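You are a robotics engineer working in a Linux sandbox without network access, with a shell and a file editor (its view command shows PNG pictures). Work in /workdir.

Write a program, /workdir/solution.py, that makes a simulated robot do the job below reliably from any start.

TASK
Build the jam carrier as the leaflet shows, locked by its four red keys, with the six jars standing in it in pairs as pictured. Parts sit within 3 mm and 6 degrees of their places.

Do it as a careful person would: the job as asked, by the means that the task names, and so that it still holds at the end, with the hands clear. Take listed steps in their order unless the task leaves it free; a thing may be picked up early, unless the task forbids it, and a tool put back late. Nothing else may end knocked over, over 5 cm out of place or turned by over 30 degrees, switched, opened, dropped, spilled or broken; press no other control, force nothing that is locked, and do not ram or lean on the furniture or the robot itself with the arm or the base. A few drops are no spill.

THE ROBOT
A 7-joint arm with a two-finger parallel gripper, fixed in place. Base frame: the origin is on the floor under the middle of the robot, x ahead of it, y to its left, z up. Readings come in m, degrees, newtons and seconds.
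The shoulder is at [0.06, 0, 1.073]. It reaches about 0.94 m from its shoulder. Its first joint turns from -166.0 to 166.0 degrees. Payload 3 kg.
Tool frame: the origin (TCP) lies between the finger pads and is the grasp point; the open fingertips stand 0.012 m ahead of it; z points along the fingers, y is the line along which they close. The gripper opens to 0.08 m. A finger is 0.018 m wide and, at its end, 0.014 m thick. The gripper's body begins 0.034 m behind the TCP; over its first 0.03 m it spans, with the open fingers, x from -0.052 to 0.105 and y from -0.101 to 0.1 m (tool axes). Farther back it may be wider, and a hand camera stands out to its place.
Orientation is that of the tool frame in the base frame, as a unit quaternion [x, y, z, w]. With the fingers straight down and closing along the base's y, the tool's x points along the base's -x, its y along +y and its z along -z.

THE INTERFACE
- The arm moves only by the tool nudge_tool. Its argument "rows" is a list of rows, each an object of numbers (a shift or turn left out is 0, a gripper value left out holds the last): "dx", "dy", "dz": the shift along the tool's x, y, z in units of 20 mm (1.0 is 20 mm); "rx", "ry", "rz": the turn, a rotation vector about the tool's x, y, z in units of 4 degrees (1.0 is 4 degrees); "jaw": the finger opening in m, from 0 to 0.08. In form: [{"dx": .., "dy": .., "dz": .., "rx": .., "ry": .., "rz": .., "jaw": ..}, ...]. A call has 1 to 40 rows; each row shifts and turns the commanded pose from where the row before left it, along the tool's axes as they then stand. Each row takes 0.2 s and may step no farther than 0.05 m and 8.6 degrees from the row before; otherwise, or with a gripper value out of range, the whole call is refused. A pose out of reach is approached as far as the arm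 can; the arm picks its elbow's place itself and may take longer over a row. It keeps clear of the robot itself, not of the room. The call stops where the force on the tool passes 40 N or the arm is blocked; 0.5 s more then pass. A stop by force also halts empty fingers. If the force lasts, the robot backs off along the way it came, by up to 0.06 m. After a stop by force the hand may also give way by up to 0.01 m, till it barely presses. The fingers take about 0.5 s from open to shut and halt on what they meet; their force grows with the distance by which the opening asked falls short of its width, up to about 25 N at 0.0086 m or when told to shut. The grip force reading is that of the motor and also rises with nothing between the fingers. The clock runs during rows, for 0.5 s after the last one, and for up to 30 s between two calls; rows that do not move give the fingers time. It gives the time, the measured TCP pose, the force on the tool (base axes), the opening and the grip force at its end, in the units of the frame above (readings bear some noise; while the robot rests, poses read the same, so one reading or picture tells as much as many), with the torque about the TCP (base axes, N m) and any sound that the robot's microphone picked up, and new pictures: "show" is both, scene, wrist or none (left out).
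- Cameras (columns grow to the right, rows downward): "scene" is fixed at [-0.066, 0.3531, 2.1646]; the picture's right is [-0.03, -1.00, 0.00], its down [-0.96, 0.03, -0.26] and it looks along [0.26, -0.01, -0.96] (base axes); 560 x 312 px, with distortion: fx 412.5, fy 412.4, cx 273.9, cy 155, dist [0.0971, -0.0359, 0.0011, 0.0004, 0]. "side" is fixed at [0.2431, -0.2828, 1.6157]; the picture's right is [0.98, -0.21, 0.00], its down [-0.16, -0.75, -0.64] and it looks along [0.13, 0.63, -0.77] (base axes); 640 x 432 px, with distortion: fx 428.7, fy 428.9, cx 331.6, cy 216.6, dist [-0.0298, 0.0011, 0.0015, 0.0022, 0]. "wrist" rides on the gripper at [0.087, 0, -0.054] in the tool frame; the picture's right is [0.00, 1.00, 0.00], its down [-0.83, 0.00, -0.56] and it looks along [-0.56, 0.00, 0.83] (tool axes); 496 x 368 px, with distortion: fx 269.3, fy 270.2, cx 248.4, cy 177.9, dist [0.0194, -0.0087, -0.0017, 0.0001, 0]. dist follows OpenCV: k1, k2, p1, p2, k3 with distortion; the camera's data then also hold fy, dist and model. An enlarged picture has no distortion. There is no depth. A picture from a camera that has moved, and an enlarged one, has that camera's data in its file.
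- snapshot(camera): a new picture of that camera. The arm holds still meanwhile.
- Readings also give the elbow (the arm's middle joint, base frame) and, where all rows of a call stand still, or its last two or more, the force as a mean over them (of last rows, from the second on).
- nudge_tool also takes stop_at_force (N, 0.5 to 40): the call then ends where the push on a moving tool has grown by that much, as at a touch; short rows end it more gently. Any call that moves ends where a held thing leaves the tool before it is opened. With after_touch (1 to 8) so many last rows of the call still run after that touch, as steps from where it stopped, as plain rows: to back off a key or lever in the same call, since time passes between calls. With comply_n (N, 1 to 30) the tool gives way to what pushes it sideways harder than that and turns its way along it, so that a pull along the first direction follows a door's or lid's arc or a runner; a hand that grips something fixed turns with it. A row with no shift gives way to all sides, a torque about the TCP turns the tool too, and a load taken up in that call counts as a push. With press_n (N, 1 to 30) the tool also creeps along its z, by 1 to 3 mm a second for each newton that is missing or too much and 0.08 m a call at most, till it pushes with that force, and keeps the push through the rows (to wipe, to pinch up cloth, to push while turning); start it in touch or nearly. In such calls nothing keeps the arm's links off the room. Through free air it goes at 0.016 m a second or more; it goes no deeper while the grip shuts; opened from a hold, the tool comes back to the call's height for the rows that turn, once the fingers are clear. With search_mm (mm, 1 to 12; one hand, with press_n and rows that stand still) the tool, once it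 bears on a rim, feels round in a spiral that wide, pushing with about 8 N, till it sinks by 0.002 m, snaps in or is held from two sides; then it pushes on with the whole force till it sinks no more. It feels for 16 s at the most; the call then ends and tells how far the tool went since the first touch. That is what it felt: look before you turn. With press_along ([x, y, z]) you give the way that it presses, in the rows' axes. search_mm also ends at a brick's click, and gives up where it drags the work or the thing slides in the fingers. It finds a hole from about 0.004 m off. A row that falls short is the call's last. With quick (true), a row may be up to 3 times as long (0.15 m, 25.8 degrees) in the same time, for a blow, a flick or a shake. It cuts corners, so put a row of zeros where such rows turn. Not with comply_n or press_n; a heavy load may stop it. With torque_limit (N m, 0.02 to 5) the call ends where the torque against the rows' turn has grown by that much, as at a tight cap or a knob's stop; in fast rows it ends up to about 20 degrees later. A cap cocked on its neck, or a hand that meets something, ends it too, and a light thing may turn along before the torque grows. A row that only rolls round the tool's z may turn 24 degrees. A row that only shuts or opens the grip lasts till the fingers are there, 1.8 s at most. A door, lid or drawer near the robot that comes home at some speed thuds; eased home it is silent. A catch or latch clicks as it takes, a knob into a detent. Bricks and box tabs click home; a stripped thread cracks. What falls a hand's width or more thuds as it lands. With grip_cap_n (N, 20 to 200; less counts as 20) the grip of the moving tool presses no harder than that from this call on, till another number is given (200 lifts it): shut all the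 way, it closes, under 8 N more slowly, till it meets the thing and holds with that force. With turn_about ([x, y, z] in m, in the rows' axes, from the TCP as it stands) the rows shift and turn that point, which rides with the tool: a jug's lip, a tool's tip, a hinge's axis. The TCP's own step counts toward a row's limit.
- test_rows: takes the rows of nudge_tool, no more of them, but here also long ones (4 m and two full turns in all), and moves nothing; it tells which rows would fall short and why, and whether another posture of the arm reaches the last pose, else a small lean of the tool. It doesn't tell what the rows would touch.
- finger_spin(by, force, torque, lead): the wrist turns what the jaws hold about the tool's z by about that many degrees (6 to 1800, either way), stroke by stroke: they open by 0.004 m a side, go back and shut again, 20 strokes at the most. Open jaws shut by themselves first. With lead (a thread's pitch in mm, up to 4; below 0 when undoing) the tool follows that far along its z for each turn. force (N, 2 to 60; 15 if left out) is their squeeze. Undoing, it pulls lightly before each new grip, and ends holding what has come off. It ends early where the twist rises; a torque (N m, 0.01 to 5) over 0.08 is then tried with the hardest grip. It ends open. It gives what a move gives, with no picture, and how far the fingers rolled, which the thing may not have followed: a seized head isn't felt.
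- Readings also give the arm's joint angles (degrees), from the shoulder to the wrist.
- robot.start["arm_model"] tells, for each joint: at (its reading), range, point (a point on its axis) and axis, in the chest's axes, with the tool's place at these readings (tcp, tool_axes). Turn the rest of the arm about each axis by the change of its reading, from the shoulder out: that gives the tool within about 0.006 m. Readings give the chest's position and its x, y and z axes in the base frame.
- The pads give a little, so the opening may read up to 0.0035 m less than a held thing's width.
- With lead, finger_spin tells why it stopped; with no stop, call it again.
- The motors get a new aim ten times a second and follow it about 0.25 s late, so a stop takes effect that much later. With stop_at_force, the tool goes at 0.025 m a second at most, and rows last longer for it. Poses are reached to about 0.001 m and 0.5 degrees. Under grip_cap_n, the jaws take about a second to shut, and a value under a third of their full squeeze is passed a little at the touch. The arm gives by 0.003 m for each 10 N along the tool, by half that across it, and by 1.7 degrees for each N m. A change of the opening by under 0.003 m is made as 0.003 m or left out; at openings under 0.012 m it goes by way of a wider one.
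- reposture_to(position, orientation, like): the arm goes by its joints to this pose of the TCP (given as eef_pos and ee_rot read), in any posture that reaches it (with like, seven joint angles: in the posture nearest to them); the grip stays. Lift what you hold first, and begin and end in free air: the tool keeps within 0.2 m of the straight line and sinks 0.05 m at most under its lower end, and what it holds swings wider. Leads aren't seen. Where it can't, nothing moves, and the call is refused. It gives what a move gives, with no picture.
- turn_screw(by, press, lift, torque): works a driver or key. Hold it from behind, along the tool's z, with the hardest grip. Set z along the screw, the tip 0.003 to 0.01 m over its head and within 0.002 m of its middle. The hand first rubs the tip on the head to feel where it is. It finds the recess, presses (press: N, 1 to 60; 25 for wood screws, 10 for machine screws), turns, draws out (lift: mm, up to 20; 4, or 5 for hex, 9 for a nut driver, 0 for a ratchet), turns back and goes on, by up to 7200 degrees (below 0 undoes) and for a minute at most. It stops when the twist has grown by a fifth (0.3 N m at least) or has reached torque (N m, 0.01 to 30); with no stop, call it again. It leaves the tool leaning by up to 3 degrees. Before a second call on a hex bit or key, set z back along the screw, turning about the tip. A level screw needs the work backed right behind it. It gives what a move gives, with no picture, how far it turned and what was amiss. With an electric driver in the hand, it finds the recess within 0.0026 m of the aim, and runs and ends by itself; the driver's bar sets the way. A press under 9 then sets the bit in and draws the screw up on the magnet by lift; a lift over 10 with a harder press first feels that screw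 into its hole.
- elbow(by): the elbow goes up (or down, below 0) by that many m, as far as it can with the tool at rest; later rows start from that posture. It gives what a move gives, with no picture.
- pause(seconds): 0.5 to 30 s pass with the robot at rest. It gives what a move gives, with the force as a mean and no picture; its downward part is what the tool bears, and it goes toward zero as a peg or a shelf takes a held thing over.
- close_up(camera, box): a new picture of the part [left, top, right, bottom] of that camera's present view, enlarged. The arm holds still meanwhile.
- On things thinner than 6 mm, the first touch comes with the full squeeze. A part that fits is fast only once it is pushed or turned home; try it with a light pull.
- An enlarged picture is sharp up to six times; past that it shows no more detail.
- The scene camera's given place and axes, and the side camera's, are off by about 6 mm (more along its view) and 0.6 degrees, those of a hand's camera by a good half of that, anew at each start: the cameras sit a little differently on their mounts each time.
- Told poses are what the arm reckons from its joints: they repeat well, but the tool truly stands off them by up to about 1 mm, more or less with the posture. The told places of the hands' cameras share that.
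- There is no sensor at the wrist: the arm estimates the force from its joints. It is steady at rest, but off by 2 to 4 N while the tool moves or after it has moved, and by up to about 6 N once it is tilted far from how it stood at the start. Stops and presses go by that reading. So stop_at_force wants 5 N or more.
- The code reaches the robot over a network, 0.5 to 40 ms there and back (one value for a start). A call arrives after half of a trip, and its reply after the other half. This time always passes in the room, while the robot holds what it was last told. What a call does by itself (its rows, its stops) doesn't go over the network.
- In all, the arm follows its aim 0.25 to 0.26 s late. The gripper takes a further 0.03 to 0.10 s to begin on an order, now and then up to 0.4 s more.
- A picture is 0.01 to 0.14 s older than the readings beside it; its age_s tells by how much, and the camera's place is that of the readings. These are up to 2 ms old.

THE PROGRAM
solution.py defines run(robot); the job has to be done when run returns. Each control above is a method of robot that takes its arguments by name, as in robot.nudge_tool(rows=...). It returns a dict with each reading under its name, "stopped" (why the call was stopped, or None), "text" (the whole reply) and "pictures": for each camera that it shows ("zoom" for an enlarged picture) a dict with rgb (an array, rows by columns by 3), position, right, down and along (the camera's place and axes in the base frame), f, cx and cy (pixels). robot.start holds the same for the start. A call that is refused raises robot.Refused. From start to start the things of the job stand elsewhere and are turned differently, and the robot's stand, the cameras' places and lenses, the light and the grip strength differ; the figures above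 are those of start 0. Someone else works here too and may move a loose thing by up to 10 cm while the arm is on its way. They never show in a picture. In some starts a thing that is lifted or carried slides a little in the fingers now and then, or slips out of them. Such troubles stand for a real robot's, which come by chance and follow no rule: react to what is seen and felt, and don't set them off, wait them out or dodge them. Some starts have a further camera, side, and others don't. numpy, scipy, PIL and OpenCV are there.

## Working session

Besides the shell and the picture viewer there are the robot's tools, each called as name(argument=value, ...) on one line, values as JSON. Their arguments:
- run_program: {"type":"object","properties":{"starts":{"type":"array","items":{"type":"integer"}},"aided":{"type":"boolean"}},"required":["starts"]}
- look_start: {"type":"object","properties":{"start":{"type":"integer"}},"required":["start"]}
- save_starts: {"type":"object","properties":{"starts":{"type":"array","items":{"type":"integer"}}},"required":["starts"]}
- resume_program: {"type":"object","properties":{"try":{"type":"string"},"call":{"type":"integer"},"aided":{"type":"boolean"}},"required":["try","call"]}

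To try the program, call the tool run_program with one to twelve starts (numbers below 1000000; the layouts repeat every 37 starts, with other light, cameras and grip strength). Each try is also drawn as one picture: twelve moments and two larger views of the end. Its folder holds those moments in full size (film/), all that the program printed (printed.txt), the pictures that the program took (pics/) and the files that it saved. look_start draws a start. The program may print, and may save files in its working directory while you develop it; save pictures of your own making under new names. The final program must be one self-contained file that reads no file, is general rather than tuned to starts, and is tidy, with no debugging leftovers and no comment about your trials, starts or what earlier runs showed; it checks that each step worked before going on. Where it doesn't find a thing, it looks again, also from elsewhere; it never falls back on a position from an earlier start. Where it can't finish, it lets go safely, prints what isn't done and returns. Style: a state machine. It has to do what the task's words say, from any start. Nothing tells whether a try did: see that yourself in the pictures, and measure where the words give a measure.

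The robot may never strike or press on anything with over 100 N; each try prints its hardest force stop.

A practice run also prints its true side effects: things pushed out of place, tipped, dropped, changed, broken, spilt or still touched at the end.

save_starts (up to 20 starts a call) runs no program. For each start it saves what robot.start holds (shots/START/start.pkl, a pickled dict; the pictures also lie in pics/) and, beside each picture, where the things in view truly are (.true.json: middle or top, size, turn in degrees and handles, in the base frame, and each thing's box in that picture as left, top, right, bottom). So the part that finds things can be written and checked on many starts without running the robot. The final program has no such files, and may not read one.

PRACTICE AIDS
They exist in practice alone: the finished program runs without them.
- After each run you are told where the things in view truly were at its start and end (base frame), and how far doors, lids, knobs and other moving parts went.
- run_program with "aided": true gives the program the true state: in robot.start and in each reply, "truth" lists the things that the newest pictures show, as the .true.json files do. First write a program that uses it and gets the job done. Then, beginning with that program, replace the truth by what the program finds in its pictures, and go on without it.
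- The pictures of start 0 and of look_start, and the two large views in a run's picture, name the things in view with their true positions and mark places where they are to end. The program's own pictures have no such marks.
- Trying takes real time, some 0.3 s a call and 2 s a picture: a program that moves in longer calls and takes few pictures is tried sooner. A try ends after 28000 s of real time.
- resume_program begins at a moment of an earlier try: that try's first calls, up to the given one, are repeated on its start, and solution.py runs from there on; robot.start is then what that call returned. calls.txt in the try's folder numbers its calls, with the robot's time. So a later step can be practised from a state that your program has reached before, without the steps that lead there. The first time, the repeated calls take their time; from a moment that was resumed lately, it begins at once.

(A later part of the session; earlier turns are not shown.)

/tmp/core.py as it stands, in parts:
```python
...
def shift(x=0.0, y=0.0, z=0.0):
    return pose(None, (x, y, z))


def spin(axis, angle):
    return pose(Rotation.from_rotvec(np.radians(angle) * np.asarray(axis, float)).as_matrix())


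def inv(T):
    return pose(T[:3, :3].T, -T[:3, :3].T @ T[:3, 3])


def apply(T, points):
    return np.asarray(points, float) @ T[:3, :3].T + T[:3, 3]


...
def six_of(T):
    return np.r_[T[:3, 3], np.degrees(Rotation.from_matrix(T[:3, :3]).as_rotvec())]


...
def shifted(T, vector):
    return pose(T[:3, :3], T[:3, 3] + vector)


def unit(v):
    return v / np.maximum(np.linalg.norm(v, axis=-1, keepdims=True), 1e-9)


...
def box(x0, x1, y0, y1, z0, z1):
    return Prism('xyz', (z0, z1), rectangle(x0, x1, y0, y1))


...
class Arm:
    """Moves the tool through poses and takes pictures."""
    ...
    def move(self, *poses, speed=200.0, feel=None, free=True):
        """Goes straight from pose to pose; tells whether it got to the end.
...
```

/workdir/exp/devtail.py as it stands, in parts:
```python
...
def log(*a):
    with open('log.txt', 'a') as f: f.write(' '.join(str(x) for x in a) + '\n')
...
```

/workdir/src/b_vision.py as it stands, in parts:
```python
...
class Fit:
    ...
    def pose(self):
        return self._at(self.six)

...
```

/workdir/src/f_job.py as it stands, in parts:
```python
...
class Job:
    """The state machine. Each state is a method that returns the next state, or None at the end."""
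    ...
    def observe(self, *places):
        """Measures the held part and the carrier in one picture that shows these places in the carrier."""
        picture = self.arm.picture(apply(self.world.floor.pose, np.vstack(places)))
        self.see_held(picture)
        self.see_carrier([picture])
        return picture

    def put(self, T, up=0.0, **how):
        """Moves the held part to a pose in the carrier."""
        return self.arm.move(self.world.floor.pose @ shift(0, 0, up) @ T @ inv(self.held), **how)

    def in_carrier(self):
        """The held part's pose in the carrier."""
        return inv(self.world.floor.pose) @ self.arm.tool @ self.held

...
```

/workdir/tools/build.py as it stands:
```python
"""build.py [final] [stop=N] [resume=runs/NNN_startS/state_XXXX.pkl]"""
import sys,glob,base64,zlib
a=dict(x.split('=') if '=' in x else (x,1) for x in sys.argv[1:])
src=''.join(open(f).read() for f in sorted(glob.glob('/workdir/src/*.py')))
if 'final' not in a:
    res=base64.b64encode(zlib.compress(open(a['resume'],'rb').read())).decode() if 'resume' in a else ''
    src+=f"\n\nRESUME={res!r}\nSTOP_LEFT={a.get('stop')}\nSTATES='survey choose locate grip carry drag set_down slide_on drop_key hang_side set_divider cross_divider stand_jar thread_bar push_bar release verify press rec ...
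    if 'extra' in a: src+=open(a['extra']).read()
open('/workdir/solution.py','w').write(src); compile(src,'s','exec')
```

```bash
cd /workdir; cut -c1-200 runs/012_start6/log.txt | sed 's/ doubt.*//' | sed 's/  */ /g'
```

```text
== survey left 18 call 0 t 0 q [ 76. -18. 1. 143. 0. 55. 77.]
 fit sight KEY [9, 10] six [0.04 0.02 0.02 0.36 0.4 0.51] sup 0.42 n 314
 fit sight KEY [11, 12] six [ 0.05 0.13 -0.06 0.38 -0.34 0.59] sup 0.51 n 322
 fit sight KEY [13, 14] six [ 0.26 0.01 0.53 0.05 -0.42 0.08] sup 0.53 n 219
== choose left 18 call 30 t 57.0 q [ 35. -3. 2. 146. -10. 50. -26.]
== locate floor call 30 t 57.0 q [ 35. -3. 2. 146. -10. 50. -26.]
 fit sight FLOOR [15] six [-0.25 0.05 -0.39 0.17 0.03 -0.14] sup 0.94 n 217
 fit sight FLOOR [15, 16] six [-0.02 -0.36 0.06 0.06 -0.04 0.09] sup 0.88 n 512
== grip floor call 34 t 70.9 q [ 56. 33. 16. 120. -18. 29. -52.]
 move grip True err [-0.41 0.31 0.01] ang 0.22 F [-0.32 0.51 2.3 ] gap 65.9 
== drag floor call 37 t 75.0 q [ 58. 38. 14. 118. -20. 27. -50.]
== release floor call 38 t 77.1 q [ 54. 44. 17. 106. -21. 34. -64.]
== verify floor call 41 t 80.2 q [ 51. 33. 22. 108. -17. 42. -66.]
 fit see_carrier group [17, 18] six [ 0.73 -0.42 0.32 0.02 -0.03 0.03] sup 0.89 n 879
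== choose left 18 call 45 t 87.2 q [ 47. 10. 8. 124. -2. 46. -44.]
== locate end call 45 t 87.2 q [ 47. 10. 8. 124. -2. 46. -44.]
 fit sight END [19] six [ 0.32 0.26 -0.49 -0.22 -0.14 -0.07] sup 0.87 n 173
 fit sight END [19, 20] six [-0.07 -0.14 0.81 -0.03 0.12 -0. ] sup 0.86 n 370
== grip end call 49 t 91.3 q [ 67. 41. 18. 80. -14. 61. -65.]
 move grip True err [-0.03 -0.24 0.13] ang 0.23 F [ 0.2 -0.7 1.5] gap 25.9 
== carry end call 52 t 94.8 q [ 69. 44. 16. 81. -13. 57. -65.]
== slide_on end call 55 t 100.1 q [ 24. 19. 26. 107. -10. 56. -183.]
 fit see_held END [21] six [ 0.14 0.02 -0.35 0. 0.02 0.03] sup 0.88 n 185
 fit see_carrier group [21] six [-0.62 0.88 0.27 -0.02 0.01 0.07] sup 0.78 n 310
 move put True err [ 0.2 -0.26 1.61] ang 0.16 F [1.01 0.28 4.7 ] gap 9.9 part-seat [-47.14 -0.05 0.61 0.08 0.13 0.04]
 fit see_held END [22] six [ 0.58 -0.37 -0.05 -0.1 -0.29 -0.05] sup 0.90 n 189
 fit see_carrier group [22] six [ 0.48 -0.35 -0.12 -0.01 0. -0.03] sup 0.87 n 217
 move slide True err [-0.26 -0.23 0.1 ] ang 0.16 F [-0.72 0.96 0.4 ] gap 9.9 part-seat [-40.41 -0.5 0.27 0.18 0.17 0.12]
 move slide True err [ 0.49 -0.34 0.3 ] ang 0.16 F [-1.1 1.2 0.3] gap 9.9 part-seat [ 1.72 -0.2 0.47 0.24 0.27 0.12]
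 fit see_held END [23] six [ 0.13 -0.02 -0.2 -0.32 -0.05 0.12] sup 0.90 n 189
 fit see_carrier group [23] six [ 0.7 0.02 -0.17 -0.04 -0.04 0.13] sup 0.86 n 221
== release end call 65 t 109.3 q [ 30. 27. 23. 111. -16. 44. -175.]
== verify end call 68 t 112.7 q [ 27. 18. 27. 108. -10. 56. -179.]
 fit see_carrier group [24, 25] six [ 0.42 -0.08 0.32 -0.02 -0.08 0.01] sup 0.88 n 590
 fit verify END [24, 25] six [-0.17 0.57 0.46 -0. -0. -0.01] sup 0.76 n 395
 RESULT end [-0.16 0.57 0.46 -0. -0. -0.01] sup 0.76
== choose left 17 call 73 t 122.2 q [ 38. 6. 9. 120. -1. 54. -45.]
== locate end call 73 t 122.2 q [ 38. 6. 9. 120. -1. 54. -45.]
 fit sight END [26] six [ 0.31 0.57 0.52 -0.14 0.06 0. ] sup 0.92 n 175
 fit sight END [26, 27] six [-0.31 -0.16 -0.1 -0.02 0.04 0.08] sup 0.84 n 366
== grip end call 77 t 127.4 q [ 67. 54. 22. 59. -19. 70. -66.]
 move grip True err [-0.36 -0.18 -0.11] ang 0.31 F [1.29 1.15 1.2 ] gap 26.3 
== carry end call 80 t 130.9 q [ 67. 56. 22. 61. -20. 67. -65.]
== slide_on end call 83 t 136.7 q [ 67. 20. 8. 103. -4. 57. 18.]
 fit see_held END [28] six [ 0.1 0.04 0.25 -0.02 -0.1 0.02] sup 0.87 n 184
 fit see_carrier group [28] six [-0.03 -0. 0.67 0.02 -0.02 -0.03] sup 0.76 n 312
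 move put True err [ 0.15 -0.57 0.84] ang 0.28 F [ 0.17 -0.84 2.1 ] gap 9.9 part-seat [47.83 -0.5 -0.16 0.03 -0.26 0.12]
 fit see_held END [29] six [ 1.09 -0.33 0.06 -0. -0.17 -0.03] sup 0.92 n 186
 fit see_carrier group [29] six [-0.54 -0.6 -0.17 0.01 0.01 0.08] sup 0.82 n 215
 move slide True err [-0.17 -0.31 0.1 ] ang 0.15 F [1.17 0.96 1.4 ] gap 9.9 part-seat [40.1 -0.46 0.67 -0.21 -0.14 -0.09]
 move slide True err [-0.03 -0.58 0.2 ] ang 0.09 F [1.92 0.13 2.4 ] gap 9.9 part-seat [-1.53 -0.58 0.76 -0.21 -0.14 -0.09]
 fit see_held END [30] six [ 0.07 0. -0.03 -0.39 0. 0.17] sup 0.87 n 186
 fit see_carrier group [30] six [-0.49 0.33 0.41 -0.01 0.03 -0.08] sup 0.82 n 233
== release end call 93 t 145.9 q [ 63. 27. 7. 109. -4. 44. 14.]
== verify end call 96 t 149.3 q [ 62. 18. 9. 106. -3. 56. 13.]
 fit see_carrier group [31, 32] six [ 0.54 -0.18 0.24 0.13 -0.09 0. ] sup 0.68 n 649
 fit verify END [31, 32] six [ 0.02 1. 0.55 -0.01 -0.09 0.08] sup 0.76 n 320
 RESULT end [ 0.14 0.98 0.55 -0.01 -0.09 0.08] sup 0.76
== choose left 16 call 100 t 153.4 q [ 54. 7. 10. 118. -2. 55. -44.]
== locate key call 100 t 153.4 q [ 54. 7. 10. 118. -2. 55. -44.]
 fit sight KEY [33] six [-3.85 -0.34 -2.82 -0.25 0.35 2.96] sup 0.80 n 170
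 fit sight KEY [33, 34] six [-0.06 0.03 -0.14 -0.07 0.43 0.59] sup 0.74 n 347
== grip key call 104 t 159.5 q [ 8. 32. -5. 118. 68. 43. -133.]
 move grip True err [-0.17 0.61 0.14] ang 0.33 F [0.93 1.17 2.8 ] gap 28.0 
== carry key call 107 t 163.0 q [ 9. 37. -5. 115. 71. 43. -136.]
== drop_key key call 110 t 169.5 q [ 34. 34. 8. 101. 36. 63. -128.]
 fit see_held KEY [35] six [0. 0. 0. 0. 0. 0.] sup 0.00 n 0
 fit see_carrier group [35] six [-0.11 0.21 0.96 -0.04 -0.14 0.09] sup 0.79 n 308
 fit see_held KEY [36] six [-0.3 -0.02 -2.56 0.02 0.64 -0.02] sup 0.82 n 86
 fit see_carrier group [36] six [-0.58 0.33 0.61 -0. -0.08 0.15] sup 0.83 n 364
 fit see_held KEY [37] six [ 0.14 0.13 -0.09 -0.05 0.18 0.04] sup 0.82 n 83
 fit see_carrier group [37] six [ 0.21 0.15 0.44 0.03 -0.08 0.11] sup 0.85 n 344
 move put True err [ 0.43 -0.19 2.45] ang 0.42 F [2.57 0.99 7.1 ] gap 15.4 part-seat [ 0.52 -0.42 18.48 -0.31 -0.15 -0.23]
 STOP nudge_tool stopped in row 3: the force on the tool changed by as much as was asked; the commanded pose now lies on the row's line, as far along as the tool got | clock: 175.7 eef_pos: [0.4598,
 move put False err [-0.02 -0.23 14.55] ang 0.46 F [0.54 1.62 4.2 ] gap 15.4 part-seat [ 0.07 -0.45 18.58 -0.27 -0.14 -0.34]
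== release key call 118 t 175.7 q [ 34. 43. 9. 99. 38. 57. -134.]
== verify key call 121 t 178.9 q [ 32. 33. 10. 101. 35. 65. -128.]
 fit see_carrier group [38, 39] six [ 0.01 -0.31 1.1 -0.09 -0.24 -0.24] sup 0.72 n 713
 fit verify KEY [38, 39] six [-0.11 -0.16 -0.47 0.25 0.04 -0.03] sup 0.70 n 11
 RESULT key [-0.12 -0.08 -0.47 0.25 0.04 -0.03] sup 0.70
== choose left 15 call 125 t 187.1 q [ 54. 11. -8. 123. 2. 47. -47.]
== locate key call 125 t 187.1 q [ 54. 11. -8. 123. 2. 47. -47.]
 fit sight KEY [40] six [ 0.87 -0.09 -1.53 0. 0. -0.03] sup 0.89 n 104
 fit sight KEY [40, 41] six [ 1.34 -0.01 -1.13 0.02 0.03 0.05] sup 0.88 n 186
== grip key call 129 t 191.5 q [ 23. 19. -15. 138. 47. 56. -158.]
 move grip True err [-0. -0.13 0.35] ang 0.17 F [-0.72 0.97 0.2 ] gap 28.4 
== carry key call 132 t 195.0 q [ 22. 25. -14. 136. 51. 54. -162.]
== drop_key key call 139 t 207.5 q [121. 50. -50. 97. 0. 61. 110.]
 fit see_held KEY [42] six [0. 0. 0. 0. 0. 0.] sup 0.00 n 0
 fit see_carrier group [42] six [ 1.02 -0.65 0.7 -0.01 0.07 0.03] sup 0.78 n 302
 fit see_held KEY [43] six [-1.77 0.02 -2.7 0. 0.01 -0. ] sup 0.85 n 84
 fit see_carrier group [43] six [ 0.32 0.06 0.66 0.02 0.05 -0.11] sup 0.75 n 364
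 fit see_held KEY [44] six [-0.23 -0.01 0.13 -0.01 0.04 0.01] sup 0.80 n 81
 fit see_carrier group [44] six [ 0.16 0.13 0.73 0.03 -0.14 -0.17] sup 0.80 n 347
 move put True err [0.7 0.46 3.28] ang 0.10 F [-0.46 1.71 9.8 ] gap 15.4 part-seat [ 0.67 0.5 19.28 0.08 0.05 0.04]
 STOP nudge_tool stopped in row 3: the force on the tool changed by as much as was asked; the commanded pose now lies on the row's line, as far along as the tool got | clock: 213.8 eef_pos: [0.2584,
 move put False err [ 0.02 0.04 15.08] ang 0.11 F [0.61 1.32 6.1 ] gap 15.4 part-seat [ 0.08 0.02 19.06 -0.04 -0.1 -0.04]
== release key call 147 t 213.8 q [120. 61. -48. 94. 9. 56. 110.]
== verify key call 150 t 217.3 q [124. 51. -54. 96. 4. 63. 108.]
 fit see_carrier group [45, 46] six [-0.72 0.49 1.22 -0.13 0.23 -0.18] sup 0.68 n 799
 fit verify KEY [45, 46] six [ 4.77 -3.48 -0.87 0.17 0.22 -0.07] sup 0.28 n 10
 RESULT key [ 4.7 -3.43 -0.87 0.17 0.22 -0.07] sup 0.28
== choose left 14 call 157 t 225.5 q [ 60. 12. 6. 120. -2. 48. -44.]
== locate side call 157 t 225.5 q [ 60. 12. 6. 120. -2. 48. -44.]
 fit sight SIDE [47] six [-0.23 0.39 0.26 -0.01 -0.07 -0.01] sup 0.93 n 152
 fit sight SIDE [47, 48] six [ 0.05 -0. 0.01 0.01 0.01 -0.01] sup 0.94 n 329
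== grip side call 161 t 230.8 q [ 80. 28. 11. 122. -11. 31. -31.]
 move grip True err [ 0.45 -0.24 -0.74] ang 0.22 F [-0.8 0.68 2.7 ] gap 22.4 
== carry side call 164 t 234.3 q [ 81. 32. 10. 121. -12. 28. -30.]
== hang_side side call 167 t 239.9 q [ 53. 15. 5. 126. -3. 39. -87.]
 fit see_held SIDE [49] six [ 0.03 -0.09 -0.03 -0.03 -0.13 -0.01] sup 0.85 n 160
 fit see_carrier group [49] six [-2.32 -0.17 0.33 -0.11 -0.1 0.37] sup 0.74 n 336
 fit see_held SIDE [50] six [-0.03 0.01 0.13 -0.02 0.05 -0.01] sup 0.84 n 160
 fit see_carrier group [50] six [ 0.06 0.36 0.96 0.04 -0.11 0.16] sup 0.73 n 289
 STOP nudge_tool stopped in row 13: the force on the tool changed by as much as was asked; the commanded pose now lies on the row's line, as far along as the tool got | clock: 245.4 eef_pos: [0.3551
 move put False err [-0.13 -0.4 8.5 ] ang 0.31 F [0.85 0.53 1.4 ] gap 8.0 part-seat [-0.12 -0.12 9.51 0.24 -0.01 0.21]
== release side call 172 t 245.4 q [ 54. 26. 4. 126. -3. 28. -88.]
== verify side call 175 t 248.9 q [ 52. 14. 6. 126. -2. 40. -89.]
 fit see_carrier group [51, 52] six [ 2.24 -0.46 0.86 0.03 -0.14 -0.05] sup 0.74 n 965
 fit verify SIDE [51, 52] six [-1.17 -1.78 9.05 0.09 -2.81 -0.53] sup 0.83 n 313
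 RESULT side [-0.04 -1.75 9.08 0.09 -2.81 -0.53] sup 0.83
== choose left 13 call 179 t 255.9 q [ 55. -2. 0. 135. -0. 47. -46.]
== locate side call 179 t 255.9 q [ 55. -2. 0. 135. -0. 47. -46.]
 fit sight SIDE [53] six [-0.01 0.2 0.14 -0.01 -0.19 0.01] sup 0.92 n 152
 fit sight SIDE [53, 54] six [-0.15 -0.06 0.02 -0. -0.04 0.01] sup 0.92 n 331
== grip side call 183 t 261.9 q [ 80. 31. 8. 116. -8. 34. -36.]
 move grip True err [ 0.18 -0.48 -0.36] ang 0.24 F [0.82 0.39 1.6 ] gap 22.3 
== carry side call 186 t 265.3 q [ 81. 35. 8. 115. -10. 30. -35.]
== hang_side side call 189 t 273.8 q [ 77. 35. -16. 95. 12. 51. 88.]
 fit see_held SIDE [55] six [ 0. -0.05 0.4 -0.02 -0.31 -0.04] sup 0.87 n 160
 fit see_carrier group [55] six [ 0.21 -0.13 0.35 -0.06 -0.22 -0.21] sup 0.53 n 344
 fit see_held SIDE [56] six [ 0. -0.01 0.07 -0. -0.01 0. ] sup 0.85 n 160
 fit see_carrier group [56] six [-0.25 0.11 0.78 -0.03 -0.2 0.24] sup 0.57 n 283
 move put True err [-0.06 0.38 -0.25] ang 0.19 F [0.28 0.52 2.7 ] gap 8.0 part-seat [ 0.02 0.39 0.69 -0.09 -0.11 -0.12]
== release side call 194 t 279.4 q [ 75. 45. -13. 94. 15. 42. 87.]
== verify side call 197 t 282.5 q [ 76. 35. -15. 95. 12. 51. 88.]
 fit see_carrier group [57, 58] six [ 0.02 0.08 0.7 -0.1 0.03 -0.12] sup 0.71 n 917
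 fit verify SIDE [57, 58] six [-0.35 -0.11 -0.45 0.29 0.12 -0.07] sup 0.73 n 116
 RESULT side [-0.39 0. -0.45 0.29 0.12 -0.07] sup 0.73
== choose left 12 call 201 t 287.5 q [ 59. 18. -3. 108. 1. 54. -45.]
== locate long divider call 201 t 287.5 q [ 59. 18. -3. 108. 1. 54. -45.]
 fit sight LONG [59] six [-0.29 0.27 0.61 -0.1 -0.02 0. ] sup 0.96 n 177
 fit sight LONG [59, 60] six [-0.15 -0.06 0.35 -0.14 0.1 0.02] sup 0.96 n 355
== grip long divider call 207 t 295.7 q [ 54. 34. 40. 123. -38. 36. -190.]
 move grip True err [-0.52 -0.06 0.04] ang 0.26 F [ 2.96 -0.4 1.3 ] gap 18.3 
== carry long divider call 210 t 299.2 q [ 57. 38. 36. 122. -42. 32. -187.]
== set_divider long divider call 217 t 313.2 q [ 58. 25. 1. 112. -0. 43. 91.]
 fit see_held LONG [61] six [-0.45 -0.07 0.82 -0.01 0.32 -0.05] sup 0.77 n 141
 fit see_carrier group [61] six [-0.83 0.02 -0.16 0.01 0.05 -0.04] sup 0.69 n 241
 fit see_held LONG [62] six [-0.47 -0.03 0.33 -0.01 -0.07 0.01] sup 0.74 n 142
 fit see_carrier group [62] six [ 0.24 0.03 0.24 -0.05 0.01 0.01] sup 0.81 n 184
 move put True err [0.11 0.04 0.55] ang 0.17 F [0.15 0.33 3.1 ] gap 4.1 part-seat [ 0.02 -0.01 0.49 -0.04 0.14 -0.08]
== release long divider call 222 t 318.9 q [ 58. 36. 0. 112. -1. 33. 92.]
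== verify long divider call 225 t 322.1 q [ 58. 24. 1. 113. -1. 43. 91.]
 fit see_carrier group [63, 64] six [-0.08 0.03 0.51 0.03 0.2 -0.01] sup 0.72 n 1034
 fit verify LONG [63, 64] six [ 0.63 0.19 -0.64 0.47 -0.05 -0.24] sup 0.86 n 116
 RESULT long divider [ 0.65 0.36 -0.64 0.47 -0.05 -0.24] sup 0.86
== choose left 11 call 229 t 327.0 q [ 42. 9. 13. 123. -3. 49. -44.]
== locate short divider call 229 t 327.0 q [ 42. 9. 13. 123. -3. 49. -44.]
 fit sight SHORT [65] six [-0.36 0.43 0.12 -0. -0.01 0.05] sup 0.95 n 155
 fit sight SHORT [65, 66] six [ 0.06 -0.03 0.22 -0.01 0.01 0.01] sup 0.97 n 335
== grip short divider call 234 t 333.5 q [ 77. 16. 12. 145. 120. 31. 22.]
 move grip True err [-0.1 -0.07 0.23] ang 0.14 F [ 1.38 -0.9 1.21] gap 18.1 
== carry short divider call 237 t 337.0 q [ 77. 22. 11. 142. 124. 32. 15.]
PRINT trouble: the arm was stopped on its way: None
```

View /workdir/runs/012_start6/film.png

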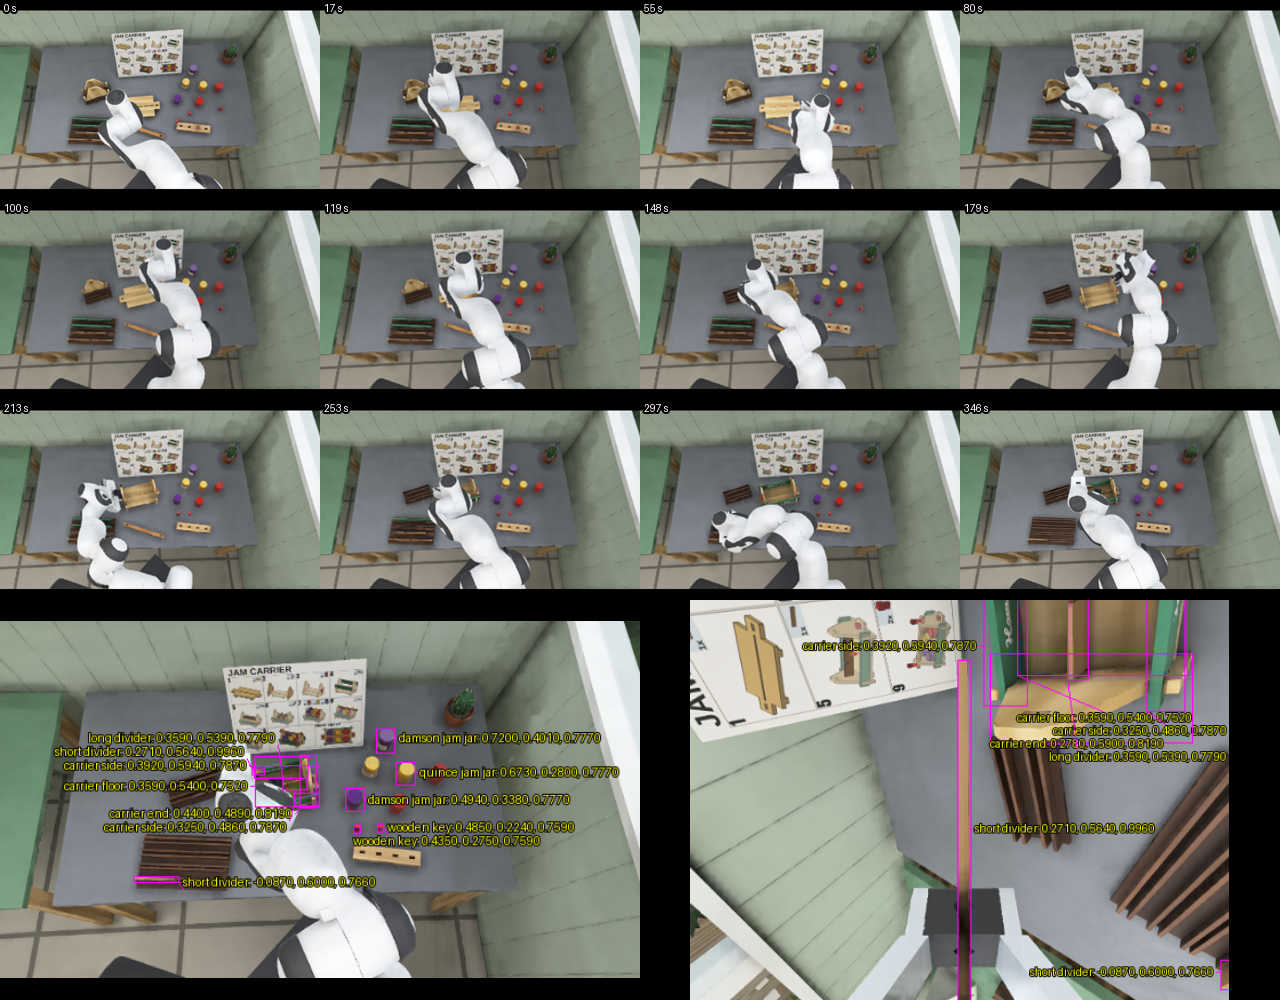

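```bash
cd /workdir; python tools/show.py runs/012_start6 37 44 44r 45r 46r 51r c3; tail -8 runs/012_start6/calls.txt
```

```text
235 334.4 s nudge_tool
236 336.1 s nudge_tool
237 337.0 s nudge_tool
238 338.4 s nudge_tool
239 339.3 s nudge_tool
240 340.8 s nudge_tool
241 343.9 s reposture_to
242 346.2 s reposture_to
```

View /workdir/pics/m.png

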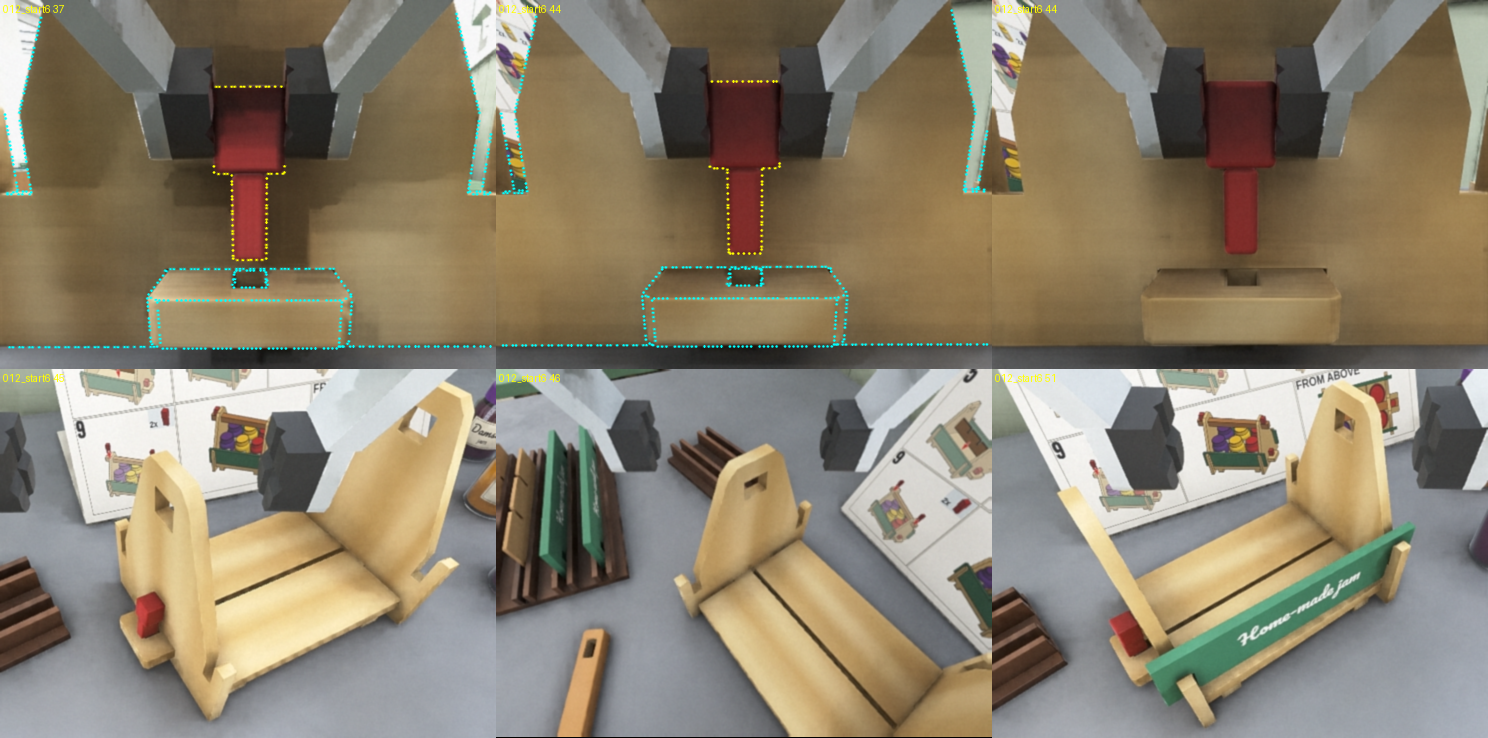

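```bash
cd /workdir; cat > exp/x_key.py <<'E'

def _drop_key(self):
    seat = self.move.seat; arm = self.arm
    around = np.vstack([apply(shift(0, 0, up) @ seat, box(-20, 20, -28, 28, 10, 40).corners) for up in (0, 45)])
    outward = unit(seat[:3, 3] * (1, 1, 0))
    self.observe(around)
    self.put(shifted(seat, 3 * outward), 45, speed=100)
    self.observe(around)
    self.put(shifted(seat, 1 * outward), 26, speed=50)
    self.observe(around)
    log('outward', outward)
    for dx, dy in [(0,0),(0,0.4),(0,-0.4),(0,0.8),(0,-0.8),(0,0),(0.5,0),(1,0),(1.5,0),(-0.5,0),(-1,0),(0,0),(0,1.2),(0,-1.2),(0.5,0.4),(0.5,-0.4)]:
        T = shifted(seat, dx * outward + dy * Y)
        log('TRY', dx, dy)
        self.put(T, 22.5, speed=25, free=False)
        self.put(T, 17.5, speed=6, free=False)
        self.observe(around)
        log('   AFTER', six_of(shift(*-seat[:3,3]) @ self.in_carrier() @ inv(pose(seat[:3,:3]))))
        self.put(T, 25, speed=25)
    return None
Job.drop_key = _drop_key
E
python tools/build.py resume=runs/012_start6/state_0100.pkl extra=exp/x_key.py
```

```text
(no output)
```

resume_program(try="runs/012_start6", call=100)

```text
start 6: the program ran to its end; ended at 227 s after 79 calls; force stops 0; side effects: jc key is still touched; picture: runs/013_start6/film.png
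truly, at the start (base frame, m): carrier floor middle [0.304, 0.483, 0.752], turned -42.0 degrees; carrier end middle [0.174, 0.718, 0.827], turned -27.0 degrees; carrier side middle [0.02, 0.598, 0.771], turned -49.0 degrees; short divider middle [-0.087, 0.6, 0.766], turned -49.0 degrees; carrier end middle [0.197, 0.763, 0.827], turned -27.0 degrees; carrier side middle [0.05, 0.624, 0.771], turned -49.0 degrees; short divider middle [0.006, 0.492, 0.766], turned -49.0 degrees; long divider middle [-0.01, 0.572, 0.769], turned -49.0 degrees; handle bar middle [0.216, 0.359, 0.748], turned 115.0 degrees; wooden key middle [0.397, 0.246, 0.762], turned -53.0 degrees; wooden key middle [0.485, 0.224, 0.759], turned 30.0 degrees; wooden key middle [0.448, 0.132, 0.763], turned -53.0 degrees; wooden key middle [0.642, 0.105, 0.759], turned 80.0 degrees; damson jam jar middle [0.72, 0.401, 0.777], turned -89.0 degrees; damson jam jar middle [0.494, 0.338, 0.777], turned 84.0 degrees; quince jam jar middle [0.673, 0.28, 0.777], turned 116.0 degrees
truly, at the end (base frame, m): carrier floor middle [0.36, 0.54, 0.752], turned -32.0 degrees; carrier end middle [0.44, 0.489, 0.819], turned 58.0 degrees; carrier side middle [0.02, 0.598, 0.771], turned -49.0 degrees; short divider middle [-0.087, 0.6, 0.766], turned -49.0 degrees; carrier end middle [0.278, 0.591, 0.819], turned -122.0 degrees; carrier side middle [0.05, 0.624, 0.771], turned -49.0 degrees; short divider middle [0.006, 0.492, 0.766], turned -49.0 degrees; long divider middle [-0.01, 0.572, 0.769], turned -49.0 degrees; handle bar middle [0.216, 0.359, 0.748], turned 115.0 degrees; wooden key middle [0.397, 0.246, 0.762], turned -53.0 degrees; wooden key middle [0.485, 0.224, 0.759], turned 30.0 degrees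; wooden key middle [0.448, 0.132, 0.763], turned -53.0 degrees; wooden key middle [0.452, 0.482, 0.789], turned 148.0 degrees; damson jam jar middle [0.72, 0.401, 0.777], turned -89.0 degrees; damson jam jar middle [0.494, 0.338, 0.777], turned 84.0 degrees; quince jam jar middle [0.673, 0.28, 0.777], turned 116.0 degrees
steps left 16 clock 226.8
```

```bash
cd /workdir; grep -v "fit " runs/013_start6/log.txt | sed 's/  */ /g' | grep -v "part-seat \[.* 2[123]\.[0-9]* " | cut -c1-170; grep "see_carrier" runs/013_start6/log.txt | sed 's/  */ /g; s/doubt.*//' | head -12
```

```text
== choose left 16 call 100 t 0 q [ 54. 7. 10. 118. -2. 55. -44.]
== locate key call 100 t 0 q [ 54. 7. 10. 118. -2. 55. -44.]
== grip key call 104 t 159.2 q [ 9. 32. -6. 118. 68. 43. -133.]
 move grip True err [-0.49 0.26 -0.39] ang 0.38 F [ 0.36 -0. 2.7 ] gap 28.0 
== carry key call 107 t 162.5 q [ 8. 36. -5. 116. 70. 42. -135.]
outward [-1. 0. 0.]
TRY 0 0
 move put True err [0.52 0.61 1.04] ang 0.23 F [-0.83 0.77 3.6 ] gap 15.3 part-seat [ 0.61 0.6 18.57 -0.06 -0.14 0.17]
 AFTER [ 0.58 0.58 18.83 -0.07 0.07 0.05]
TRY 0 0.4
 move put True err [ 1. -0.01 1.24] ang 0.19 F [ 0.87 -0.06 4.3 ] gap 15.3 part-seat [ 0.97 0.34 18.73 -0.11 0.06 0.15]
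 AFTER [ 0.76 0.42 18.89 -0.14 0.15 0.1 ]
TRY 0 -0.4
 move put True err [ 0.72 -0.02 1.22] ang 0.19 F [0.29 1.46 4.3 ] gap 15.3 part-seat [ 0.82 -0.35 18.75 0.1 -0.16 0.04]
 AFTER [ 0.89 -0.31 18.33 0.11 -0.05 0.16]
TRY 0 0.8
 move put True err [ 0.7 -0.02 0.82] ang 0.20 F [0.41 0.49 3.2 ] gap 15.3 part-seat [ 0.74 0.89 18.33 0.11 -0.05 0.16]
 AFTER [ 0.56 1.02 18.46 0.17 0.17 0.2 ]
TRY 0 -0.8
 move put True err [0.9 0.16 0.89] ang 0.35 F [-0.23 0.56 4. ] gap 15.3 part-seat [ 1.09 -0.58 18.45 0.03 -0.28 0.2 ]
 AFTER [ 1.23 -0.84 18.51 0.05 -0.21 0.23]
TRY 0 0
 move put True err [1.07 0.25 0.87] ang 0.32 F [ 1.23 -0.66 3.5 ] gap 15.3 part-seat [ 1.21 0.32 18.42 0.05 -0.21 0.23]
 AFTER [ 1.12 0.19 18.24 -0.04 -0.12 0.2 ]
TRY 0.5 0
 move put True err [ 1.03 -0.14 0.82] ang 0.24 F [1.68 1.27 3.2 ] gap 15.3 part-seat [ 0.61 -0.13 18.34 -0.04 -0.12 0.2 ]
 AFTER [ 0.41 -0.01 18.5 0.05 0.36 0.28]
TRY 1 0
 move put True err [0.95 0.29 0.87] ang 0.32 F [0.75 1.28 3.1 ] gap 15.3 part-seat [ 0.09 0.17 18.41 -0.12 -0.22 -0.2 ]
 AFTER [ 0.56 0.11 18.52 -0.15 -0.23 0.12]
TRY 1.5 0
 move put True err [1.36 0.31 1.38] ang 0.30 F [ 2.03 -0.03 3. ] gap 15.3 part-seat [ 0.01 0.24 18.92 -0.15 -0.23 0.12]
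 AFTER [ 0.18 0.34 18.77 0. -0.14 0.4 ]
TRY -0.5 0
 move put True err [ 0.57 -0.18 0.14] ang 0.19 F [-0.5 0.98 0.6 ] gap 15.3 part-seat [ 1.18 -0.15 17.68 0.06 -0.16 -0.08]
 AFTER [ 0.99 -0.31 17.45 0.03 0.06 -0.08]
TRY -1 0
 move put True err [ 0.85 0.45 -0.24] ang 0.10 F [0.56 0.24 0.9 ] gap 15.3 part-seat [ 1.81 0.45 17.25 0.03 0.06 -0.08]
 AFTER [ 1.38 0.44 17.37 -0.04 0.08 -0.02]
TRY 0 0
 move put True err [1.1 0.26 0.29] ang 0.09 F [1.31 0.36 0.7 ] gap 15.3 part-seat [ 1.04 0.22 17.77 -0.04 0.08 -0.02]
 AFTER [ 1.06 0.24 17.65 0.02 0.06 0.05]
TRY 0 1.2
 move put True err [ 1.17 -0.35 0.66] ang 0.16 F [ 0.21 -0.7 3.3 ] gap 15.3 part-seat [ 1.16 0.8 18.16 -0.12 0.02 0.11]
 AFTER [ 0.95 0.74 18.15 -0.04 0.31 -0.03]
TRY 0 -1.2
 move put True err [0.9 0.5 0.81] ang 0.23 F [0.01 1.3 3.3 ] gap 15.3 part-seat [ 1.05 -0.71 18.35 -0. -0.21 -0.08]
 AFTER [ 1. -0.87 18.43 -0.04 -0.07 0.11]
TRY 0.5 0.4
 move put True err [ 1.65 0.28 -0.29] ang 0.14 F [-0.37 0.59 2.1 ] gap 15.3 part-seat [ 1.19 0.68 17.23 -0.04 -0.07 0.11]
 AFTER [ 0.9 0.48 17.22 -0. 0.09 -0.01]
TRY 0.5 -0.4
 move put True err [ 1.16 -0.14 0.53] ang 0.16 F [0.09 0.05 1.5 ] gap 15.3 part-seat [ 0.59 -0.54 18.01 0.04 0.11 -0.11]
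 AFTER [ 0.61 -0.23 17.88 0.09 0.44 0.08]
 fit see_carrier group [35] six [-0.61 0.53 0.76 -0.03 -0.17 0.13] sup 0.78 n 304 
 fit see_carrier group [36] six [-0.08 0.11 0.84 -0.07 -0.12 0.11] sup 0.86 n 360 
 fit see_carrier group [37] six [ 0.1 -0.12 0.71 -0.04 -0.04 -0.02] sup 0.86 n 354 
 fit see_carrier group [38] six [ 0.02 0.32 0.68 -0.01 -0.13 0.13] sup 0.81 n 299 
 fit see_carrier group [39] six [ 0.44 0.05 0.62 -0. -0.19 0.05] sup 0.85 n 306 
 fit see_carrier group [40] six [-0.54 -0.19 0.68 0.01 -0.06 -0.12] sup 0.83 n 299 
 fit see_carrier group [41] six [ 0.01 -0.22 0.59 -0.04 -0.06 -0.03] sup 0.83 n 296 
 fit see_carrier group [42] six [ 0.23 0.2 0.66 -0.06 -0.13 -0.03] sup 0.83 n 297 
 fit see_carrier group [43] six [-0.07 0.15 0.66 0. -0.04 0.03] sup 0.81 n 294 
 fit see_carrier group [44] six [-0.11 -0.31 0.75 -0.07 -0.19 -0.08] sup 0.81 n 298 
 fit see_carrier group [45] six [-0.57 -0.52 0.35 -0.05 -0.04 -0.32] sup 0.87 n 299 
 fit see_carrier group [46] six [-0.04 -0.57 0.5 -0.17 -0.08 -0.28] sup 0.84 n 312 
```

```bash
cd /workdir; cat > exp/x_key.py <<'E'

def _drop_key(self):
    seat = self.move.seat; arm = self.arm
    around = np.vstack([apply(shift(0, 0, up) @ seat, box(-20, 20, -28, 28, 10, 40).corners) for up in (0, 45)])
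    outward = unit(seat[:3, 3] * (1, 1, 0))
    self.observe(around)
    self.put(shifted(seat, 3 * outward), 45, speed=100)
    self.observe(around)
    def go(*Ts, **how): 
        r = arm.move(*[self.world.floor.pose @ T @ inv(self.held) for T in Ts], **how)
        log('     at', six_of(shift(*-seat[:3,3]) @ self.in_carrier() @ inv(pose(seat[:3,:3])))[:3], 'err', (inv(self.world.floor.pose) @ arm.tool @ self.held - Ts[-1])[:3,3], 'F', arm.force @ self.world.floor.pose[:3,:3], r)
    lean = lambda T, a: shift(*T[:3,3]) @ spin(np.cross(Z, outward), a) @ pose(T[:3,:3])
    for dx, dy in [(0,0),(0,0.7),(0,-0.7),(1,0),(-1,0),(0,0),(1,0.5),(-1,-0.5),(0,1.2),(0,0)]:
        T = shifted(seat, dx * outward + dy * Y)
        log('TRY', dx, dy)
        go(shifted(lean(T,2), 2 * outward + 26 * Z), speed=25)
        self.observe(around)
        F = shifted(lean(T,2), -2.5 * outward)
        go(shifted(F, 22 * Z), speed=10, free=False)
        go(*[shifted(F, (20.5 - 0.6 * k) * Z + 1.2 * (-1) ** k * Y) for k in range(6)], shifted(F, 16.5 * Z), speed=6.5, free=False)
        go(shifted(T, -1.5 * outward + 10 * Z), speed=10, free=False, feel=8)
        self.observe(around)
        log('   AFTER', six_of(shift(*-seat[:3,3]) @ self.in_carrier() @ inv(pose(seat[:3,:3]))))
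        go(shift(0,0,16) @ self.in_carrier(), speed=25)
    return None
Job.drop_key = _drop_key
Arm.move = _mv
E
python tools/build.py resume=runs/012_start6/state_0100.pkl extra=exp/x_key.py
```

```text
(no output)
```

resume_program(try="runs/012_start6", call=100)

```text
start 6: the program ran to its end; ended at 256 s after 83 calls; force stops 0; side effects: jc key is still touched; picture: runs/014_start6/film.png
truly, at the start (base frame, m): carrier floor middle [0.304, 0.483, 0.752], turned -42.0 degrees; carrier end middle [0.174, 0.718, 0.827], turned -27.0 degrees; carrier side middle [0.02, 0.598, 0.771], turned -49.0 degrees; short divider middle [-0.087, 0.6, 0.766], turned -49.0 degrees; carrier end middle [0.197, 0.763, 0.827], turned -27.0 degrees; carrier side middle [0.05, 0.624, 0.771], turned -49.0 degrees; short divider middle [0.006, 0.492, 0.766], turned -49.0 degrees; long divider middle [-0.01, 0.572, 0.769], turned -49.0 degrees; handle bar middle [0.216, 0.359, 0.748], turned 115.0 degrees; wooden key middle [0.397, 0.246, 0.762], turned -53.0 degrees; wooden key middle [0.485, 0.224, 0.759], turned 30.0 degrees; wooden key middle [0.448, 0.132, 0.763], turned -53.0 degrees; wooden key middle [0.642, 0.105, 0.759], turned 80.0 degrees; damson jam jar middle [0.72, 0.401, 0.777], turned -89.0 degrees; damson jam jar middle [0.494, 0.338, 0.777], turned 84.0 degrees; quince jam jar middle [0.673, 0.28, 0.777], turned 116.0 degrees
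truly, at the end (base frame, m): carrier floor middle [0.37, 0.533, 0.752], turned -32.0 degrees; carrier end middle [0.451, 0.483, 0.819], turned 58.0 degrees; carrier side middle [0.02, 0.598, 0.771], turned -49.0 degrees; short divider middle [-0.087, 0.6, 0.766], turned -49.0 degrees; carrier end middle [0.278, 0.591, 0.819], turned -122.0 degrees; carrier side middle [0.05, 0.624, 0.771], turned -49.0 degrees; short divider middle [0.006, 0.492, 0.766], turned -49.0 degrees; long divider middle [-0.01, 0.572, 0.769], turned -49.0 degrees; handle bar middle [0.216, 0.359, 0.748], turned 115.0 degrees; wooden key middle [0.397, 0.246, 0.762], turned -53.0 degrees; wooden key middle [0.485, 0.224, 0.759], turned 30.0 degrees; wooden key middle [0.448, 0.132, 0.763], turned -53.0 degrees; wooden key middle [0.463, 0.476, 0.789], turned 147.0 degrees; damson jam jar middle [0.72, 0.401, 0.777], turned -89.0 degrees; damson jam jar middle [0.494, 0.338, 0.777], turned 84.0 degrees; quince jam jar middle [0.673, 0.28, 0.777], turned 116.0 degrees
steps left 16 clock 256.5
```

```bash
cd /workdir; d=$(ls -d runs/* | tail -1); grep -v "fit " $d/log.txt | sed 's/  */ /g' | cut -c1-120
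```

```text
== choose left 16 call 100 t 0 q [ 54. 7. 10. 118. -2. 55. -44.]
== locate key call 100 t 0 q [ 54. 7. 10. 118. -2. 55. -44.]
== grip key call 104 t 159.1 q [ 9. 32. -6. 118. 69. 43. -133.]
== carry key call 107 t 162.6 q [ 8. 37. -4. 115. 72. 42. -137.]
TRY 0 0
 at [-3.09 -0.99 25.66] err [-1.09 -0.99 -0.34] F [-0.72 0.02 0.5 ] True
 at [ 2.09 -0.15 21.9 ] err [-0.41 -0.15 -0.1 ] F [-1.13 1.06 1.3 ] True
 at [ 1.63 -0.19 16.8 ] err [-0.87 -0.19 0.3 ] F [ 0.25 -0.79 -0.3 ] True
 at [ 0.48 -0.04 9.95] err [-1.02 -0.04 -0.05] F [-0.06 0.67 -0.5 ] True
 AFTER [ 1.83 0.3 10.04 0.13 -0.43 -0.25]
 at [ 1.26 0.06 26.14] err [-0.56 -0.24 0.1 ] F [ 1. -0.09 -0.5 ] True
TRY 0 0.7
 at [-2.67 0.18 26. ] err [-0.67 -0.52 -0. ] F [1.04 1.35 1.1 ] True
 at [ 1.61 0.47 22.29] err [-0.89 -0.23 0.29] F [-1.08 0.04 0.6 ] True
 at [ 0.97 -0.24 20.49] err [-1.53 -0.94 3.99] F [-0.47 1.35 7.5 ] True
 STOP nudge_tool stopped in row 4: the force on the tool changed by as much as was asked; the commanded pose now lies on
 at [ 0.04 -0.27 20.44] err [-1.46 -0.97 10.44] F [0.58 1.53 2.7 ] False
 AFTER [-0.38 -0.21 20.6 -0.06 -0.7 -0.41]
 at [ 0.07 0.41 35.5 ] err [ 0.44 0.61 -1.1 ] F [0.86 0.88 0.3 ] True
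TRY 0 -0.7
 at [-1.38 -0.4 25.39] err [ 0.62 0.3 -0.61] F [1.14 0.82 1.2 ] True
 at [ 1.94 -0.71 22.06] err [-0.56 -0.01 0.06] F [-0.64 0.66 1.5 ] True
 at [ 1.91 -1.04 16.61] err [-0.59 -0.34 0.11] F [-0.84 0.41 3. ] True
 at [ 1.68 -0.21 10.27] err [0.18 0.49 0.27] F [-0.27 1.59 1.6 ] True
 AFTER [ 3.09 0.37 10.11 0.25 -0.12 0. ]
 at [ 3.27 0.34 26.19] err [ 0.18 -0.03 0.08] F [ 1.06 0.76 -0.5 ] True
TRY 1 0
 at [-3.16 -0. 26.43] err [-0.16 -0. 0.43] F [-0.23 1.15 1.1 ] True
 at [ 1.48 0.21 22.33] err [-0.02 0.21 0.33] F [-0.56 1.3 -0.5 ] True
 at [ 1.31 -0.25 18.44] err [-0.19 -0.25 1.94] F [ 1.45 -0.06 4.1 ] True
 STOP nudge_tool stopped in row 4: the force on the tool changed by as much as was asked; the commanded pose now lies on
 at [ 0.67 -0.27 18.35] err [ 0.17 -0.27 8.35] F [ 1.76 -0.57 3.9 ] False
 AFTER [ 1.15 -0.6 18.64 -0.27 -0.63 0.01]
 at [ 0.56 -0.16 33.67] err [-0.59 0.44 -0.97] F [-0.81 0.56 -0.8 ] True
TRY -1 0
 at [-1.39 0.01 25.8 ] err [-0.39 0.01 -0.2 ] F [-0.17 -0.69 2. ] True
 at [ 3.62 0.51 21.98] err [ 0.12 0.51 -0.02] F [-0.64 -0.86 1.1 ] True
 at [ 3.31 0.26 16.27] err [-0.19 0.26 -0.23] F [-0.34 1.32 1.4 ] True
 at [1.98 0.38 9.75] err [-0.52 0.38 -0.25] F [-0.12 -0.19 1.9 ] True
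 AFTER [ 1.48 0.17 10.08 0.34 -0.49 0.38]
 at [ 0.85 0.61 25.68] err [-0.63 0.43 -0.4 ] F [-0.11 0.75 0.5 ] True
TRY 0 0
 at [-1.67 -0.07 26.06] err [ 0.33 -0.07 0.06] F [ 0.61 1.67 -0.6 ] True
 at [ 2.54 -0.06 21.91] err [ 0.04 -0.06 -0.09] F [-1.4 0.19 1.7 ] True
 at [ 2.59 0.12 18.54] err [0.09 0.12 2.04] F [2.39 1.09 6.2 ] True
 STOP nudge_tool stopped in row 4: the force on the tool changed by as much as was asked; the commanded pose now lies on
 at [ 2. 0. 18.47] err [0.5 0. 8.47] F [1.43 1.68 5.4 ] False
 AFTER [ 2.98 -0.38 18.42 -0.01 -1.12 0.27]
 at [ 2.47 0.33 32.94] err [-0.52 0.71 -1.48] F [-0.28 0.07 -0.5 ] True
TRY 1 0.5
 at [-3.48 -0.13 25.93] err [-0.48 -0.63 -0.07] F [-0.69 1.69 1.9 ] True
 at [ 1.29 0.73 21.88] err [-0.21 0.23 -0.12] F [0.2 0.24 1.2 ] True
 at [ 0.54 -0.18 20.08] err [-0.96 -0.68 3.58] F [-0.52 -0.1 8.4 ] True
 STOP nudge_tool stopped in row 3: the force on the tool changed by as much as was asked; the commanded pose now lies on
 at [-0.53 -0.15 20.44] err [-1.03 -0.65 10.44] F [-0.09 2.05 4.8 ] False
 AFTER [-1.22 -0.27 20.41 -0.21 -0.93 -0.14]
 at [-0.32 0.63 35.43] err [ 0.91 0.89 -0.97] F [-1.42 0.77 -1.3 ] True
TRY -1 -0.5
 at [-0.63 -0.82 25.61] err [ 0.37 -0.32 -0.39] F [0.06 0.86 1.4 ] True
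 at [ 3.65 0.04 21.64] err [ 0.15 0.54 -0.36] F [-0.33 0.15 0.7 ] True
 at [ 3.51 -1.03 16.72] err [ 0.01 -0.53 0.22] F [0.19 0.83 0.6 ] True
 at [ 2.59 -0.23 9.48] err [ 0.09 0.27 -0.52] F [ 0.38 -0.23 -0.6 ] True
 AFTER [ 4.8 0.28 10.37 0.11 -0.31 -0.03]
 at [ 4.99 0.74 25.97] err [ 0.19 0.46 -0.39] F [-0.13 0.39 -0.4 ] True
TRY 0 1.2
 at [-2.24 0.91 26.3 ] err [-0.24 -0.29 0.3 ] F [ 0.6 -0.21 0.3 ] True
 at [ 2.51 0.87 22.28] err [ 0.01 -0.33 0.28] F [-0.89 1.45 0.8 ] True
 at [ 2.41 0.65 16.31] err [-0.09 -0.55 -0.19] F [0.55 0.45 1. ] True
 at [1.35 1.33 9.92] err [-0.15 0.13 -0.08] F [1.75 0.6 1.4 ] True
 AFTER [ 4.14 0.39 10.38 0.16 -0.05 -0.02]
 at [ 4.05 0.18 26.28] err [-0.1 -0.21 -0.1 ] F [0.51 0.32 0.5 ] True
TRY 0 0
 at [-1.79 -0.23 25.57] err [ 0.21 -0.23 -0.43] F [1.11 0.1 1. ] True
 at [ 2.65 -0.54 21.67] err [ 0.15 -0.54 -0.33] F [ 0.19 1.19 -0.1 ] True
 at [ 2.01 0.47 16.36] err [-0.49 0.47 -0.14] F [-0.85 1.71 0.7 ] True
 at [ 1.24 0.21 10.31] err [-0.26 0.21 0.31] F [-1.43 1.7 0.3 ] True
 AFTER [ 3.67 0.17 10.94 0.06 -0.07 -0.15]
 at [ 3.63 0.02 26.74] err [-0.04 -0.15 -0.2 ] F [ 0.53 1.4 -0.6 ] True
```

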